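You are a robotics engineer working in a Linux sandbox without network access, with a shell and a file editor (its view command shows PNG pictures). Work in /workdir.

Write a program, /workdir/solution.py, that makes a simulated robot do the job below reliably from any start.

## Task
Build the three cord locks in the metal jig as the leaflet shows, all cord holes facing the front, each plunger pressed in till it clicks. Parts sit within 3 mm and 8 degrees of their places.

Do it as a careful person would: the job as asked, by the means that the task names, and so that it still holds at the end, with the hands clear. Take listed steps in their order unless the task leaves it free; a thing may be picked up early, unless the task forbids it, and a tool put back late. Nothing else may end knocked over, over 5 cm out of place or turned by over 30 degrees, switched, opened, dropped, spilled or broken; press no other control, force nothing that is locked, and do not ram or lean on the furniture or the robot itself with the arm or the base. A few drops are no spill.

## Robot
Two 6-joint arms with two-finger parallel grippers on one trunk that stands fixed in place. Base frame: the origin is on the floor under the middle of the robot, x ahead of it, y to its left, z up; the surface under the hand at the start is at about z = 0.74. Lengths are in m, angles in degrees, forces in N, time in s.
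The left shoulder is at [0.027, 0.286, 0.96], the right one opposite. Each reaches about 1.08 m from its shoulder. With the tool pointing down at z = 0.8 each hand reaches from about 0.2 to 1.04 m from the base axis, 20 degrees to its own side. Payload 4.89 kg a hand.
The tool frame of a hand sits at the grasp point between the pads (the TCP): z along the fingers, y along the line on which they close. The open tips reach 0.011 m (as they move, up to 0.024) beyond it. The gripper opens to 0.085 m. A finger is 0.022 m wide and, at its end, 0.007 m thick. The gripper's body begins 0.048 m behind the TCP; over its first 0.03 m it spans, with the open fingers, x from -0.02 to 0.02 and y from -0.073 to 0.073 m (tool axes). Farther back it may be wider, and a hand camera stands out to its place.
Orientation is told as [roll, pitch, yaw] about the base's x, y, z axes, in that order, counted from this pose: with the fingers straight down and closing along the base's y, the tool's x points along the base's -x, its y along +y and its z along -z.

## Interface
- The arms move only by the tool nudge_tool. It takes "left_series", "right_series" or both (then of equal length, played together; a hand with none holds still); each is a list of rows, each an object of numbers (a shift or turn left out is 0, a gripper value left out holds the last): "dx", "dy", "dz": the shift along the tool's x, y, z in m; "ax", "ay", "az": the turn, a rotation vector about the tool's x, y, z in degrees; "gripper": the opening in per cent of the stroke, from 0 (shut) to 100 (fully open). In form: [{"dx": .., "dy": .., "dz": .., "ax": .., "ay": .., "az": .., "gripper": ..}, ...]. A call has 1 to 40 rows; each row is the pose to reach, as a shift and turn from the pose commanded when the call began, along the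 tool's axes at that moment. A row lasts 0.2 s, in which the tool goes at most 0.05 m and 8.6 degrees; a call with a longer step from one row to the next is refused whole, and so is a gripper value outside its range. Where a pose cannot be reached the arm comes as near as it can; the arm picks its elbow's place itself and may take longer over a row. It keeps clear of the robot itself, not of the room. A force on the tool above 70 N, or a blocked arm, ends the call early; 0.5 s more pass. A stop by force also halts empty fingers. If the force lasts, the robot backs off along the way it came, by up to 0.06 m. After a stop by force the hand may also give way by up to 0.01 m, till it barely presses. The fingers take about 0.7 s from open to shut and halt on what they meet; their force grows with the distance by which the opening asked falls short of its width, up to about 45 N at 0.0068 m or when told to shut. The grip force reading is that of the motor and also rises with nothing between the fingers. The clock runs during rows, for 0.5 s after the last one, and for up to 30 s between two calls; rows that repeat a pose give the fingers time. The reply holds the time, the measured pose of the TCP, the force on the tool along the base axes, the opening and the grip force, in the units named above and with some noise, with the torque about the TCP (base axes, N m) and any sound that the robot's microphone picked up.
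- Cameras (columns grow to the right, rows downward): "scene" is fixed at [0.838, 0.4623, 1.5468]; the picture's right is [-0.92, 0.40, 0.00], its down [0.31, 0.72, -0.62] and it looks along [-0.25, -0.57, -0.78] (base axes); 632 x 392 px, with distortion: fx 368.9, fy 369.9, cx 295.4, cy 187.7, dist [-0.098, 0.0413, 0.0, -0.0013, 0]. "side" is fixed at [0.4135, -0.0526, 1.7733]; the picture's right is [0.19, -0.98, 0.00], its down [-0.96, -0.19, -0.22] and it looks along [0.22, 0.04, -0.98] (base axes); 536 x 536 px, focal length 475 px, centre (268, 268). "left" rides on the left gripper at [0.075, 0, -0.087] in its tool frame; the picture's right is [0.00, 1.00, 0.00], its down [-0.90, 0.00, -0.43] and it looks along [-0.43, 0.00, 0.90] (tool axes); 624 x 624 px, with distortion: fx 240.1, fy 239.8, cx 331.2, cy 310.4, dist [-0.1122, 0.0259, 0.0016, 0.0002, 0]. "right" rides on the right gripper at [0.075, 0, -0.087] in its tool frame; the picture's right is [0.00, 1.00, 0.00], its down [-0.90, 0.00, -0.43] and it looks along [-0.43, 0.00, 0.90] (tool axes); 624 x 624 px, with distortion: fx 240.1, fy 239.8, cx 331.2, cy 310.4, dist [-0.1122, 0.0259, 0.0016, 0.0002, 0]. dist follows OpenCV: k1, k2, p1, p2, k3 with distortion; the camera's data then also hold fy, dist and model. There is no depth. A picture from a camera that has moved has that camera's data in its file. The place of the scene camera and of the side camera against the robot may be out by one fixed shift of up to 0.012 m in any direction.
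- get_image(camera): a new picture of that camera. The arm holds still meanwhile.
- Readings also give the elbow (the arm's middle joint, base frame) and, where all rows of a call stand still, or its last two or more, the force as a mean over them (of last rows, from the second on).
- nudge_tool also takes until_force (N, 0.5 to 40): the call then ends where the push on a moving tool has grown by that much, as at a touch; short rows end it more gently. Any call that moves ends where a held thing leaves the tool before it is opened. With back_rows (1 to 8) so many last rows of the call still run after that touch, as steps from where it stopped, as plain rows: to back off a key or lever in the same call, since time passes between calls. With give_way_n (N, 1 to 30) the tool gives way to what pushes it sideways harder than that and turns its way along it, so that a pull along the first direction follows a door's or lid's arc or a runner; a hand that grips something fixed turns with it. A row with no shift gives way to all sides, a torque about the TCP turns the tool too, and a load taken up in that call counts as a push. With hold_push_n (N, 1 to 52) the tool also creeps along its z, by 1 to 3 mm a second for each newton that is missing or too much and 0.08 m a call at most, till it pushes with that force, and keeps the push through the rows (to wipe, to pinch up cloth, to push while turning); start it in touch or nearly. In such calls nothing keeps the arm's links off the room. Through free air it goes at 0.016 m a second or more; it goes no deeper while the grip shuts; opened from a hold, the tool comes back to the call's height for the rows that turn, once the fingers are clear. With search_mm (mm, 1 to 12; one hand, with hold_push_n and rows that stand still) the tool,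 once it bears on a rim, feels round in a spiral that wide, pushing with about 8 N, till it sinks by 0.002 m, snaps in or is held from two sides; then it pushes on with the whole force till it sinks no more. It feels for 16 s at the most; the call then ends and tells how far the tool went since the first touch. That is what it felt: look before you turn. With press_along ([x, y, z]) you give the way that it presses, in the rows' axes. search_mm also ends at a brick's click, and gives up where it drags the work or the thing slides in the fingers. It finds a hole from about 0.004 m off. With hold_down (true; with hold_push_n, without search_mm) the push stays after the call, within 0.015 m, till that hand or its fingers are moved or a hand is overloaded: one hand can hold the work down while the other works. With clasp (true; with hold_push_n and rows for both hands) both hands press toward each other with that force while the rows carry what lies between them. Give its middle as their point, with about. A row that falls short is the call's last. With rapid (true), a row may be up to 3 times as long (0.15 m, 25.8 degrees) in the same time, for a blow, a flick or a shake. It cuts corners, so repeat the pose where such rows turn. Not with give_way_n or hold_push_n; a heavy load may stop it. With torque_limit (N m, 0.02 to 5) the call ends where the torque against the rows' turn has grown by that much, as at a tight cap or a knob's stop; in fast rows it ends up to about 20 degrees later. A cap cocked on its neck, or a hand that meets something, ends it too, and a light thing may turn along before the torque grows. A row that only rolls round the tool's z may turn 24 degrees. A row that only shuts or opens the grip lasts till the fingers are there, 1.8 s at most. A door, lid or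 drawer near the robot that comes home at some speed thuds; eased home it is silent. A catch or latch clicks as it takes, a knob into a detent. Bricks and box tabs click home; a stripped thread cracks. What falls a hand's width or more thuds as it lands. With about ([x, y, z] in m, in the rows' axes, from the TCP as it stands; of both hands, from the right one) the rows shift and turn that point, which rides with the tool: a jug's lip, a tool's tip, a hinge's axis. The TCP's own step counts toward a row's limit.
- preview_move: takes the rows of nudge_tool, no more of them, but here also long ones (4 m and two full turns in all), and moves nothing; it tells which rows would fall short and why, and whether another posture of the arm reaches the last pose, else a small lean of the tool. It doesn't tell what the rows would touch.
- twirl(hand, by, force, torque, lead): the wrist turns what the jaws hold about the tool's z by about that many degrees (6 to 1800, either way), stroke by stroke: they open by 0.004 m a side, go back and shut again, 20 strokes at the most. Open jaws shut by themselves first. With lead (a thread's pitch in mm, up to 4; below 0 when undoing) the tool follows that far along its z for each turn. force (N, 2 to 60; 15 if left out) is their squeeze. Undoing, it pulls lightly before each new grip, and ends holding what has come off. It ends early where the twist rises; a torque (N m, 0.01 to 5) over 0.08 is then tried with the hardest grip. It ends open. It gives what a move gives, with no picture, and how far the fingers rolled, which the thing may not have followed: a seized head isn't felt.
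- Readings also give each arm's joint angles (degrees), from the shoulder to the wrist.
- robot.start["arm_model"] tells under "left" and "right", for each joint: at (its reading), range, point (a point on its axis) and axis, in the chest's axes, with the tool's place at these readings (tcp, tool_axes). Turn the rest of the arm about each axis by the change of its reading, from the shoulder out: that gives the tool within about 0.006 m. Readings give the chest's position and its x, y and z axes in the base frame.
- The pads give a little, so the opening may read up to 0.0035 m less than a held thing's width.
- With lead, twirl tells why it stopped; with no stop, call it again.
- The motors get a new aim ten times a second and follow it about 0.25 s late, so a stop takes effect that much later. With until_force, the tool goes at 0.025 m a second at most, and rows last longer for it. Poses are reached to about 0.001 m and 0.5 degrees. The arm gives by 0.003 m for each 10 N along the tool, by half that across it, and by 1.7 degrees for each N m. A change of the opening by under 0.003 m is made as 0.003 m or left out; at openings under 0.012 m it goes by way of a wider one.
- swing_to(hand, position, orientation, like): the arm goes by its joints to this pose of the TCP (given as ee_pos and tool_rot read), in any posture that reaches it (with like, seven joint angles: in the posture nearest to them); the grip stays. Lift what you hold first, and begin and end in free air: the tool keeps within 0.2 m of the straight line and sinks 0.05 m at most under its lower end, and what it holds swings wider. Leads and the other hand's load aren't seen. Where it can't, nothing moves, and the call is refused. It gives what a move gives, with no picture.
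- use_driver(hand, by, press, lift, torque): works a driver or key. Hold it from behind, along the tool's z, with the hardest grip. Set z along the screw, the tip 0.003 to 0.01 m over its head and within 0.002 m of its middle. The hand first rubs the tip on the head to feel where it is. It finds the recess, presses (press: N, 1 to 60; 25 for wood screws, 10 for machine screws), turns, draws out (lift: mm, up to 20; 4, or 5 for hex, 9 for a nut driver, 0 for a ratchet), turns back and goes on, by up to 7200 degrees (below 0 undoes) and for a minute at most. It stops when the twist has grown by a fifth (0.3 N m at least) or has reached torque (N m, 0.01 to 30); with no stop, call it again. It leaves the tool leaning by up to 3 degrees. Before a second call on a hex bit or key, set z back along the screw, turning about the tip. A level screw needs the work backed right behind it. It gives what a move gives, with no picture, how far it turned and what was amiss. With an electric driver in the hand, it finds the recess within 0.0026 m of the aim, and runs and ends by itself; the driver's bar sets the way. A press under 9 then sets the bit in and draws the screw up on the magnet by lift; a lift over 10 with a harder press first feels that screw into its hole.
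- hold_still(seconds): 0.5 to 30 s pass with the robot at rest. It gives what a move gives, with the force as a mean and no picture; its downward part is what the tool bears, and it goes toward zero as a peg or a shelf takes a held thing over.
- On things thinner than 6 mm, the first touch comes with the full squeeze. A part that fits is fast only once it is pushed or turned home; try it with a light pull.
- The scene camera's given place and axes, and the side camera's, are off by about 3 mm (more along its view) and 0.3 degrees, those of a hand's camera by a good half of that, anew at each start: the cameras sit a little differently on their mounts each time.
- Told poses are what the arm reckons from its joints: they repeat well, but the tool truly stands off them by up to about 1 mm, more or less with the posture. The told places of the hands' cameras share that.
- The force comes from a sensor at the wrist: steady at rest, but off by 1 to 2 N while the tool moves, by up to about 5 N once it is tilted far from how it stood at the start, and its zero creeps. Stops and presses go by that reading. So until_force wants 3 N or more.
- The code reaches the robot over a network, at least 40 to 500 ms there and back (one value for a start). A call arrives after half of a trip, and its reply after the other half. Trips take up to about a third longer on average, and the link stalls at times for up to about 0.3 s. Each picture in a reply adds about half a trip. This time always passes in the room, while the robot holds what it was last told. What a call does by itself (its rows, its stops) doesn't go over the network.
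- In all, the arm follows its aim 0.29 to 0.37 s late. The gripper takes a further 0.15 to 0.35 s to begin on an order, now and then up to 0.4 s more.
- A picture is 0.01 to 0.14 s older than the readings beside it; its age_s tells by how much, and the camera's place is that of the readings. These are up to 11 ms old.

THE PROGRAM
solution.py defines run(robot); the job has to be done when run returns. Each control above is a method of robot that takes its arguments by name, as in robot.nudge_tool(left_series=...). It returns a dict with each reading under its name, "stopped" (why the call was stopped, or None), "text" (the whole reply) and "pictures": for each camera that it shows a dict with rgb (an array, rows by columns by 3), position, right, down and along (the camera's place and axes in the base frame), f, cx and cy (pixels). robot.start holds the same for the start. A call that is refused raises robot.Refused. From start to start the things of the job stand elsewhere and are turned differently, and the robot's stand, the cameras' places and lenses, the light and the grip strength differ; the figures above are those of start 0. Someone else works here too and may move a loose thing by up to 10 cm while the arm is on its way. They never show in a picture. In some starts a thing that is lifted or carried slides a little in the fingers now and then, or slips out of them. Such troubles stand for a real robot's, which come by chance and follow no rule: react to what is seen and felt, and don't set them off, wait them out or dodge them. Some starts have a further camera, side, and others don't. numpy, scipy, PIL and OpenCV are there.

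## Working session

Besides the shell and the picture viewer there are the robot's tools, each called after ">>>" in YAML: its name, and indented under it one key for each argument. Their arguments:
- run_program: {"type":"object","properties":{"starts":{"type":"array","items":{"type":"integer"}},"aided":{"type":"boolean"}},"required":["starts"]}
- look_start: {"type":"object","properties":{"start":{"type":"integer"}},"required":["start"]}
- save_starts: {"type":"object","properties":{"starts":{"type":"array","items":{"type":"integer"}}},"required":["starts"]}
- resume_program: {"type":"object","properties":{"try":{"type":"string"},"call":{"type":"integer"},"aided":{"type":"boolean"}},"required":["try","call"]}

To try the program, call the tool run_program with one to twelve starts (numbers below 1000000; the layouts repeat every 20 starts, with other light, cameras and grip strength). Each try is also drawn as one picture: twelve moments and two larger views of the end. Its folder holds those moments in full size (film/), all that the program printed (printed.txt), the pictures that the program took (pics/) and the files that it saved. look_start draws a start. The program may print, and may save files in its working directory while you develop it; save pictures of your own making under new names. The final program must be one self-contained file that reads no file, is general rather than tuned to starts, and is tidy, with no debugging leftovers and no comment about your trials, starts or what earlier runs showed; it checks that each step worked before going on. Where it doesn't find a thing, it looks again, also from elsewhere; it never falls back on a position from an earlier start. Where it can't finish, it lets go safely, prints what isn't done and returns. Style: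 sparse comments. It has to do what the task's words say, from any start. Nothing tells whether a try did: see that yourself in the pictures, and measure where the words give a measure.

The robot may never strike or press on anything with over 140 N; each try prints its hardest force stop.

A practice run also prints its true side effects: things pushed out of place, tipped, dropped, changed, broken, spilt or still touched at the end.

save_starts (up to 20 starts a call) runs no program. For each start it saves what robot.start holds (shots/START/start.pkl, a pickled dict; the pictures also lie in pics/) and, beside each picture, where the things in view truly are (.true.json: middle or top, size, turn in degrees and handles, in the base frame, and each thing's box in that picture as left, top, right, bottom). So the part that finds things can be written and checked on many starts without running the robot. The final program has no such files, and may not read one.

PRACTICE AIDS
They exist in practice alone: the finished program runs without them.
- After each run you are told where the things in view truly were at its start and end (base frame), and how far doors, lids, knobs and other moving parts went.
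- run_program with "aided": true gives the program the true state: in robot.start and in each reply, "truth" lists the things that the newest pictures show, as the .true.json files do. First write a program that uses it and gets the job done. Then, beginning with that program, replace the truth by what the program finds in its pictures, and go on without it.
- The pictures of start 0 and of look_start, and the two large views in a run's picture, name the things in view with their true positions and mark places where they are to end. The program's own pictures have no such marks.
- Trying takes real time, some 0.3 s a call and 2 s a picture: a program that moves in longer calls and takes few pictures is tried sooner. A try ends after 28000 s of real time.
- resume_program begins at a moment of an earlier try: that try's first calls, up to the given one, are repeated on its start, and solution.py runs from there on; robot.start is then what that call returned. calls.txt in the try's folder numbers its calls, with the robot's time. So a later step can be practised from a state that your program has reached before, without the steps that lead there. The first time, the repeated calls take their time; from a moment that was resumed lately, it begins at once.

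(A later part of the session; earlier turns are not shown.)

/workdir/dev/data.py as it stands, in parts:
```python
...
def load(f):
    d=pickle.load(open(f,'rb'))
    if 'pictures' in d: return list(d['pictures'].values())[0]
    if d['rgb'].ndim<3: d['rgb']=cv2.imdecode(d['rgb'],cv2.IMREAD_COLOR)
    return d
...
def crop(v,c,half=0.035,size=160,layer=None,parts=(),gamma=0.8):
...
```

```bash
cd /workdir && sed -n 655,670p solution.py; sed -n 1454,1584p solution.py; ls runs/028_start198/pics | head -8; cat runs/028_start198/pics/$(ls runs/028_start198/pics | grep json | sed -n 20p)
```

```text
def askew(held):
    """How far a held part's cord hole points to the left of the hand's own heading."""
    return 0.0 if held.hole is None else wrap(bearing(tool_axes([0, 0, 0]) @ held.hole), 180)


def coil_in_bore(view, barrel):
    """Whether a picture from above shows the bright arcs of a coil down in the barrel."""
    radii = np.arange(3.0, 7.3, 0.25) * MM
    coil = barrel.centre + 1 * MM * UP + radii[:, None, None] * barrel.spokes(np.arange(0, 360, 4))
    shade = ndimage.uniform_filter1d(sample(view.rgb, view.project(coil)).mean(-1), 3, mode="wrap")
    ridge = shade - np.maximum(np.minimum.accumulate(shade), np.minimum.accumulate(shade[::-1])[::-1])
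    return np.sort(ridge[abs(radii - COIL_RADIUS) < 1.2 * MM].max(0))[-12:].mean() > 30


    def install(self, kind, colour):
        if kind == "plunger" and self.fumbled:
            # The barrel may have been nudged round, which cannot be put right once the plunger is in.
            self.find_standing(kind, colour)
            self.in_place("barrel", colour, 5.5)
        mouth = self.seats[colour] + MOUTH_LEVEL[kind] * UP
        self.fetch(kind, colour, mouth + 8 * MM * UP)
        arm = self.arm
        arm.clicked = False
        self.insert(arm.jig.place(mouth), WAY_IN[kind])
        if kind == "plunger":
            arm.feel_down(arm.pose.raised(-0.02), 20.0, 1 * MM)
            self.clicked[colour] = arm.clicked
        self.release()
        if kind == "plunger" and not arm.clicked:
            self.press_again(colour)
            self.clicked[colour] = arm.clicked

    def inspect(self, kind, colour):
        """The barrel in that pocket, if close pictures show it and this part of its lock in their places."""
        self.take_arm_for(self.seat(colour), stay=True)
        spot = self.seat(colour) + 0.02 * UP
        views = self.vantage(spot) + self.vantage(spot, above=True)
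        if len(views) < 2:
            raise Trouble(f"there is no clear view of the {colour} pocket")
        barrel = confirm(views, self.built("barrel", colour), 0.05 * MM if kind == "plunger" else 3 * MM)
        if barrel is None:
            return None
        pocket = np.array([0, POCKETS[colour]])
        self.seats[colour][:2] = pocket + np.clip(self.arm.jig.local(barrel.centre)[:2] - pocket, -1 * MM, 1 * MM)
        if kind == "spring":
            if not coil_in_bore(views[1], barrel):
                views[1:] = self.vantage(spot, -np.copysign(60, self.arm.pose.yaw), above=True)
            return barrel if any(coil_in_bore(view, barrel) for view in views[1:]) else None
        if kind == "plunger":
            there = confirm(views, self.built(kind, colour), 3 * MM) and hollow(views[1:], barrel) < 0.15
        else:
            there = hollow(views, barrel) > 0.25
        barrel, clarity = find_hole(views[:1], barrel, 1 * MM)
        return barrel if there and clarity > 1.4 else None

    def in_place(self, kind, colour, tolerance=3.5):
        """Whether that part is where it belongs; a barrel that sits askew is turned to the front, with all in it."""
        for limit in tolerance + np.array([0.0, 0.5, 1.5, 2.5]):
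            barrel = self.inspect(kind, colour)
            if barrel is None:
                break
            if kind == "spring" or abs(wrap(bearing(barrel.hole) - self.arm.jig.yaw, 180)) < limit:
                return True
            self.grasp(barrel, *self.approach(barrel, top_grasps(barrel)))
            self.arm.follow(self.upright_at(barrel.foot + 1.5 * MM * UP))
            self.arm.feel_down(self.upright_at(barrel.foot - 2 * MM * UP), 4.0, 1 * MM)
            self.release()
        return False

    def fell_in(self, kind, colour):
        """Whether a part is in place after a mishap; a plunger that was never pressed goes back to the table."""
        if kind != "plunger" or colour in self.clicked:
            return self.in_place(kind, colour)
        lost = all(part.colour != colour for part in self.loose())
        if self.inspect(kind, colour) or lost and not self.inspect("spring", colour):
            self.clear_away(self.built(kind, colour), self.seat(colour)[2] + BARREL_LENGTH + 2.5 * MM)
        return False

    def let_go(self):
        """Frees the working hand; what it holds goes onto the table."""
        arm = self.arm
        if arm.held:
            arm.rise(0.02)
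            self.put_down()
        else:
            arm.grip(arm.width + 10 * MM)
            arm.rise(0.03)

    def work_on(self, kind, colour):
        """Tries a step till it is seen to be done; after a mishap it looks the table over, also from other places."""
        for attempt, shift in enumerate(SURVEY_SHIFTS):
            try:
                if not self.up_to_date:
                    self.let_go()
                    self.survey(shift)
                    self.note_built()
                if not ((attempt or kind == "spring" and kind in self.fumbled) and self.fell_in(kind, colour)):
                    self.install(kind, colour)
                    if not self.in_place(kind, colour):
                        raise Trouble("it does not sit right")
                self.up_to_date = True
                return kind != "plunger" or self.clicked[colour]
            except MISHAPS as trouble:
                self.up_to_date = False
                if on_jig(self.arm.jig.local(self.arm.pose.tip), 0.07):
                    self.fumbled.add(kind)
                print(f"At the {colour} lock's {kind}, {trouble}.")
        return False

    def build(self):
        self.set_up()
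        for index, (kind, colour) in enumerate(STEPS):
            if all(step in self.done for step in STEPS[:index] if step[1] == colour) and self.work_on(kind, colour):
                self.done.append((kind, colour))
                self.note_built()
        if "plunger" in self.fumbled:
            self.check_locks()

    def check_locks(self):
        """Looks at the finished locks once more."""
        self.let_go()
        for step in [step for step in self.done if step[0] == "plunger"]:
            self.done.remove(step)
            if self.in_place(*step):
                self.done.append(step)

    def withdraw(self):
        for _ in range(3):
            try:
                self.let_go()
                return self.park()
            except MISHAPS as trouble:
                print(f"While withdrawing, {trouble}.")


def run(robot):
    job = Job(robot)
    try:
        job.build()
    except MISHAPS as trouble:
        print(f"Stopping: {trouble}.")
    finally:
        job.withdraw()
        left = [f"{kind} of the {colour} lock" for kind, colour in STEPS if (kind, colour) not in job.done]
        print("Not done: " + ", ".join(left) + "." if left else "All three cord locks are built.")
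000_left.json
000_left.png
000_right.json
000_right.png
000_scene.json
000_scene.png
000_side.json
000_side.png
{"position": [0.5553, -0.3003, 0.9587], "right": [0.0046, 1.0, -0.0025], "down": [0.6979, -0.0015, 0.7162], "along": [0.7162, -0.0051, -0.6979], "f": 240.1, "cx": 331.2, "cy": 310.4, "fy": 239.8, "dist": [-0.1122, 0.0259, 0.0016, 0.0002, 0], "model": "radial", "age_s": 0.033}
```

```bash
cd /workdir && cat > dev/springcheck.py <<'EOF'
import sys, json, glob, numpy as np, cv2
from PIL import Image
cases = {198: [(0.595,0.081),(0.595,0.02),(0.595,-0.04)], 199: [(0.596,-0.02),(0.596,-0.08),(0.595,-0.14)]}
for s,ps in cases.items():
    d = glob.glob(f'runs/*_start{s}')[0]
    rows=[]
    for name,(x,y) in zip(('red','black','teal'),ps):
        tiles=[]
        for j in sorted(glob.glob(d+'/pics/*.json')):
            if not ('left' in j or 'right' in j) or 'true' in j: continue
            c=json.load(open(j))
            P=np.array([x,y,0.772]); v=P-np.array(c['position'])
            dist=np.linalg.norm(v)
            if dist>0.17 or -v[2]/dist<0.985: continue
            R=np.array([c['right'],c['down'],c['along']])
            K=np.array([[c['f'],0,c['cx']],[0,c['fy'],c['cy']],[0,0,1]])
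            uv=cv2.projectPoints((R@v)[None],np.zeros(3),np.zeros(3),K,np.array(c['dist'],float))[0].ravel()
            im=Image.open(j[:-5]+'.png').convert('RGB')
            t=np.array(im.crop((int(uv[0])-32,int(uv[1])-32,int(uv[0])+32,int(uv[1])+32)).resize((192,192),Image.BICUBIC))
            cv2.putText(t,f"{s} {name} {j.split('/')[-1][:3]}",(2,14),0,0.5,(255,255,0),1)
            tiles.append(t)
        tiles=tiles[-7:]
        tiles+= [np.zeros((192,192,3),np.uint8)]*(7-len(tiles))
        rows.append(np.hstack(tiles))
    cases[s]=np.vstack(rows)
Image.fromarray(np.vstack(list(cases.values()))).save('dev/springcheck.png')
EOF
python dev/springcheck.py
```

```text
(no output)
```

View /workdir/dev/springcheck.png

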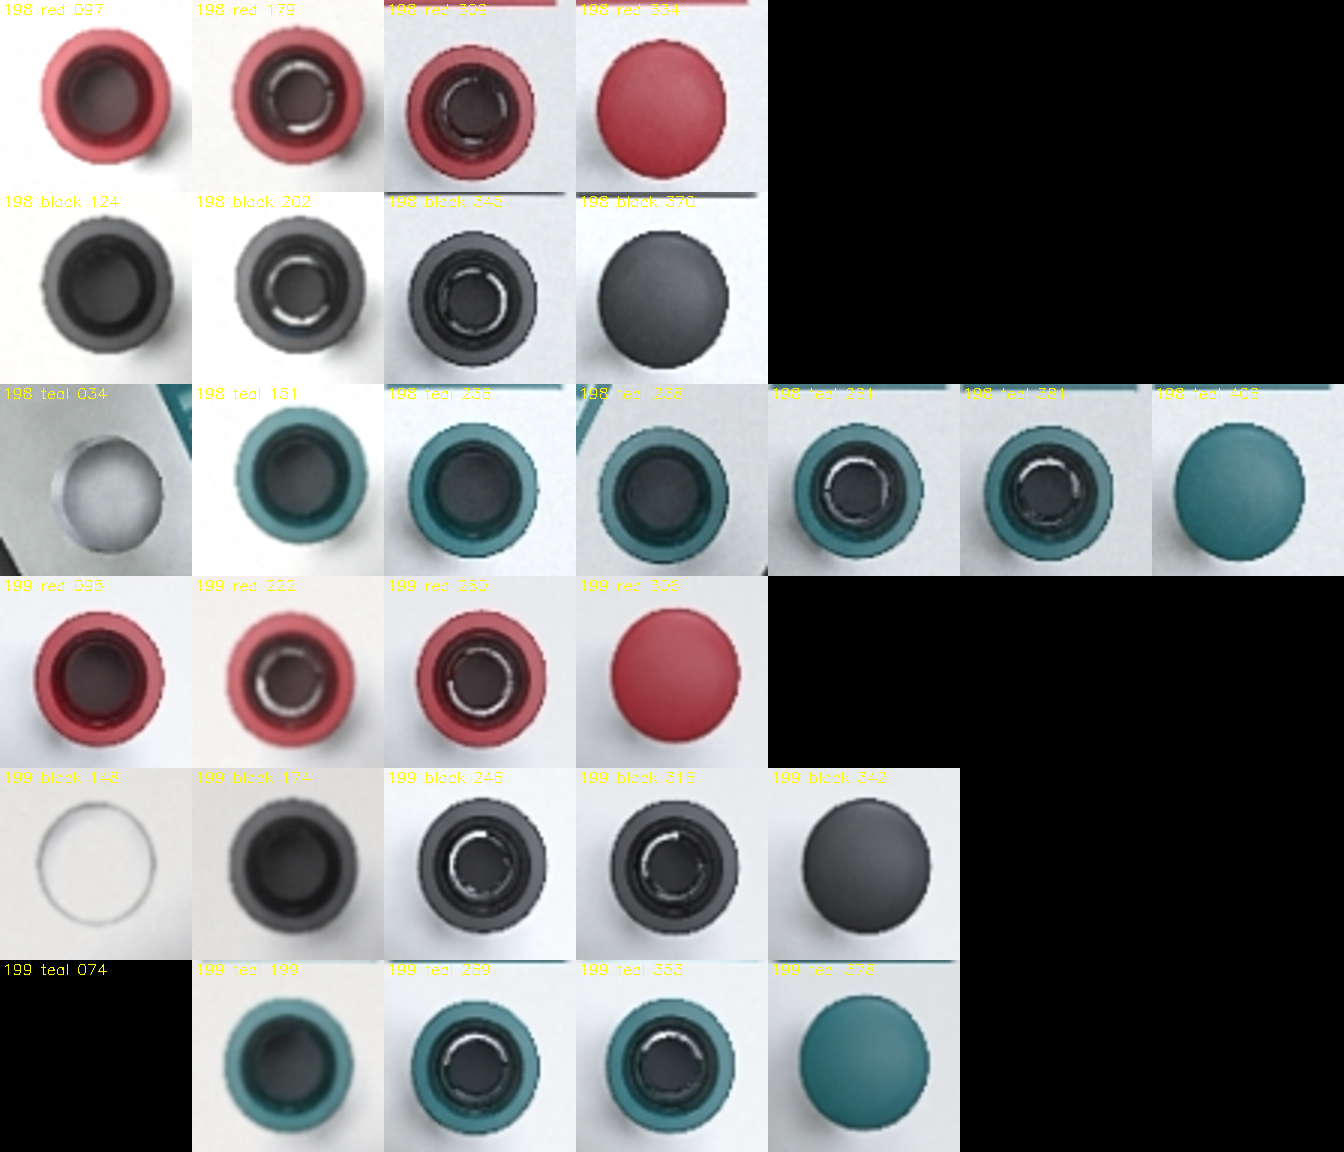

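```bash
cd /workdir && for d in runs/02[678]_start*; do cmp -s $d/solution.py solution.py || echo "DIFFERENT $d"; echo "$d: $(tr '\n' '|' < $d/printed.txt)"; done
cat > dev/springcheck2.py <<'EOF'
import json, glob, numpy as np, cv2
from PIL import Image
out=[]
for s in (180,190,193):
    d = glob.glob(f'runs/*_start{s}')[0]
    feet=[]
    for f in glob.glob(f'shots/{s%20}/**/*.true.json', recursive=True):
        t=json.load(open(f)); t=t if isinstance(t,list) else next(v for v in t.values() if isinstance(v,list))
        feet+=[o.get('middle') for o in t if 'brass' in json.dumps(o) and o.get('middle')]
    feet=np.array(feet); x=feet[:,0].min()+0.036; y0=feet[:,1].max()+0.36
    print(s,x,y0)
    for name,y in zip(('red','black','teal'),(y0+0.06,y0,y0-0.06)):
        tiles=[]
        for j in sorted(glob.glob(d+'/pics/*.json')):
            if not ('left' in j or 'right' in j) or 'true' in j: continue
            c=json.load(open(j))
            v=np.array([x,y,0.772])-np.array(c['position']); dist=np.linalg.norm(v)
            if dist>0.17 or -v[2]/dist<0.985: continue
            R=np.array([c['right'],c['down'],c['along']])
            K=np.array([[c['f'],0,c['cx']],[0,c['fy'],c['cy']],[0,0,1]])
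            uv=cv2.projectPoints((R@v)[None],np.zeros(3),np.zeros(3),K,np.array(c['dist'],float))[0].ravel()
            im=Image.open(j[:-5]+'.png').convert('RGB')
            t=np.array(im.crop((int(uv[0])-32,int(uv[1])-32,int(uv[0])+32,int(uv[1])+32)).resize((140,140),Image.BICUBIC))
            cv2.putText(t,f"{s} {name} {j.split('/')[-1][:3]}",(2,12),0,0.45,(0,0,255),1)
            tiles.append(t)
        tiles=tiles[-5:]
        tiles+=[np.zeros((140,140,3),np.uint8)]*(5-len(tiles))
        out.append(np.hstack(tiles))
Image.fromarray(np.vstack(out)).save('dev/springcheck2.png')
EOF
python dev/springcheck2.py
```

```text
runs/026_start180: All three cord locks are built.|
runs/026_start181: All three cord locks are built.|
runs/026_start182: At the red lock's spring, the spring slipped out of the fingers.|All three cord locks are built.|
runs/026_start183: At the red lock's barrel, no loose red barrel was found.|At the teal lock's barrel, the teal barrel slipped out of the fingers.|At the teal lock's barrel, the teal barrel slipped out of the fingers.|At the teal lock's spring, the spring slipped out of the fingers.|All three cord locks are built.|
runs/026_start184: All three cord locks are built.|
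runs/026_start185: All three cord locks are built.|
runs/026_start186: All three cord locks are built.|
runs/027_start187: All three cord locks are built.|
runs/027_start188: All three cord locks are built.|
runs/027_start189: All three cord locks are built.|
runs/027_start190: All three cord locks are built.|
runs/027_start191: All three cord locks are built.|
runs/027_start192: All three cord locks are built.|
runs/027_start193: All three cord locks are built.|
runs/028_start194: At the red lock's spring, the fingers did not close on the spring.|All three cord locks are built.|
runs/028_start195: At the red lock's barrel, no loose red barrel was found.|At the teal lock's plunger, the teal plunger slipped out of the fingers.|At the teal lock's plunger, the teal plunger slipped out of the fingers.|All three cord locks are built.|
runs/028_start196: All three cord locks are built.|
runs/028_start197: At the teal lock's spring, no loose steel spring was found.|All three cord locks are built.|
runs/028_start198: At the teal lock's spring, no loose steel spring was found.|All three cord locks are built.|
runs/028_start199: At the black lock's barrel, the black barrel slipped out of the fingers.|All three cord locks are built.|Traceback (most recent call last):
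  File "/workdir/dev/springcheck2.py", line 10, in <module>
    feet=np.array(feet); x=feet[:,0].min()+0.036; y0=feet[:,1].max()+0.36
                           ~~~~^^^^^
IndexError: too many indices for array: array is 1-dimensional, but 2 were indexed
```

View /workdir/dev/springcheck2.png

```text
The path /workdir/dev/springcheck2.png does not exist. Please provide a valid path.
```

```bash
cd /workdir && ls shots | tr '\n' ' '; echo; f=$(find shots -name '*.true.json' | head -1); echo $f; head -c 700 $f
```

```text
0 1 10 11 12 13 14 15 16 17 18 19 2 3 4 5 6 7 8 9 
shots/3/pics/000_side.true.json
{"time_s": 0.0, "things": [{"name": "red cord lock barrel", "centre": [0.586, 0.084, 0.756], "size": [0.022, 0.021, 0.033], "yaw": 151.0, "tilt": 0, "foot_top_z": [0.74, 0.773], "box": [204, 317, 219, 333]}, {"name": "cord lock spring", "centre": [0.902, 0.137, 0.747], "size": [0.012, 0.012, 0.014], "yaw": 157.0, "tilt": 0, "foot_top_z": [0.74, 0.754], "box": [287, 162, 294, 172]}, {"name": "black cord lock barrel", "centre": [0.814, 0.106, 0.756], "size": [0.022, 0.021, 0.033], "yaw": 70.0, "tilt": 0, "foot_top_z": [0.74, 0.773], "box": [271, 203, 284, 221]}, {"name": "cord lock spring", "centre": [0.681, 0.206, 0.747], "size": [0.012, 0.012, 0.014], "yaw": 79.0, "tilt": 0, "foot_top_z": [0
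```

```bash
cd /workdir && sed -i "s/o.get('middle')/o.get('centre')/g" dev/springcheck2.py && python dev/springcheck2.py
```

```text
180 0.6960000000000001 -0.08000000000000002
190 0.5960000000000001 0.07
193 0.5960000000000001 0.019999999999999962
```

View /workdir/dev/springcheck2.png

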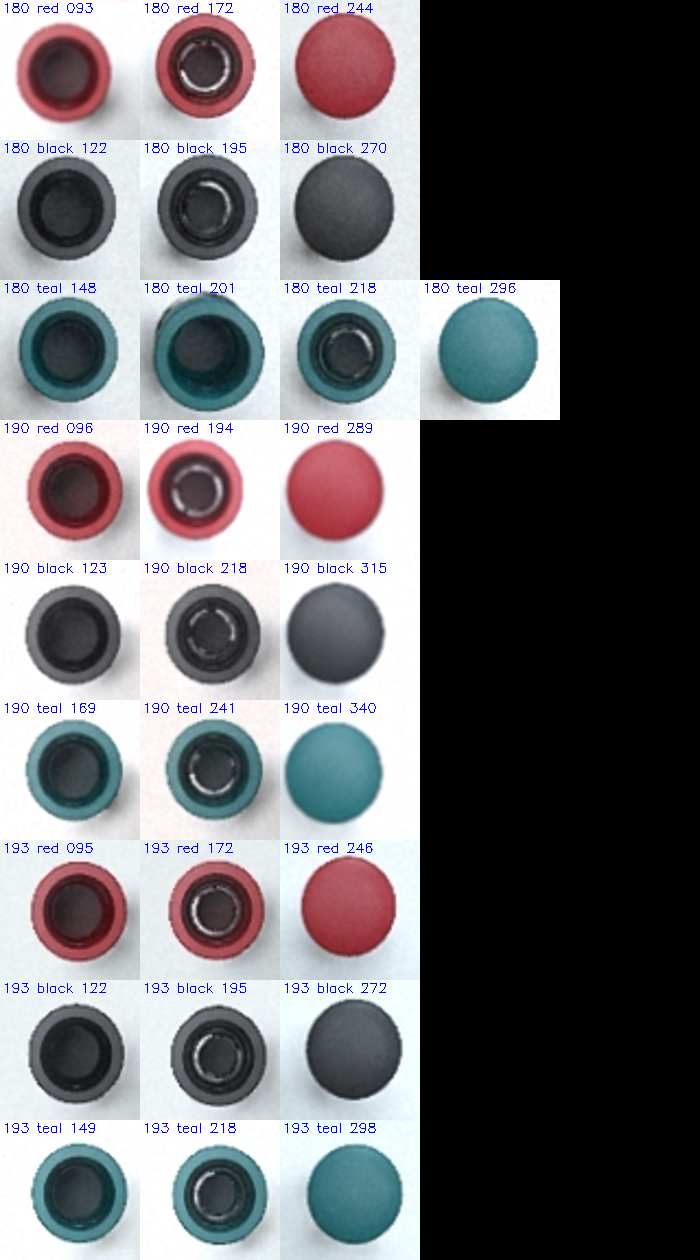

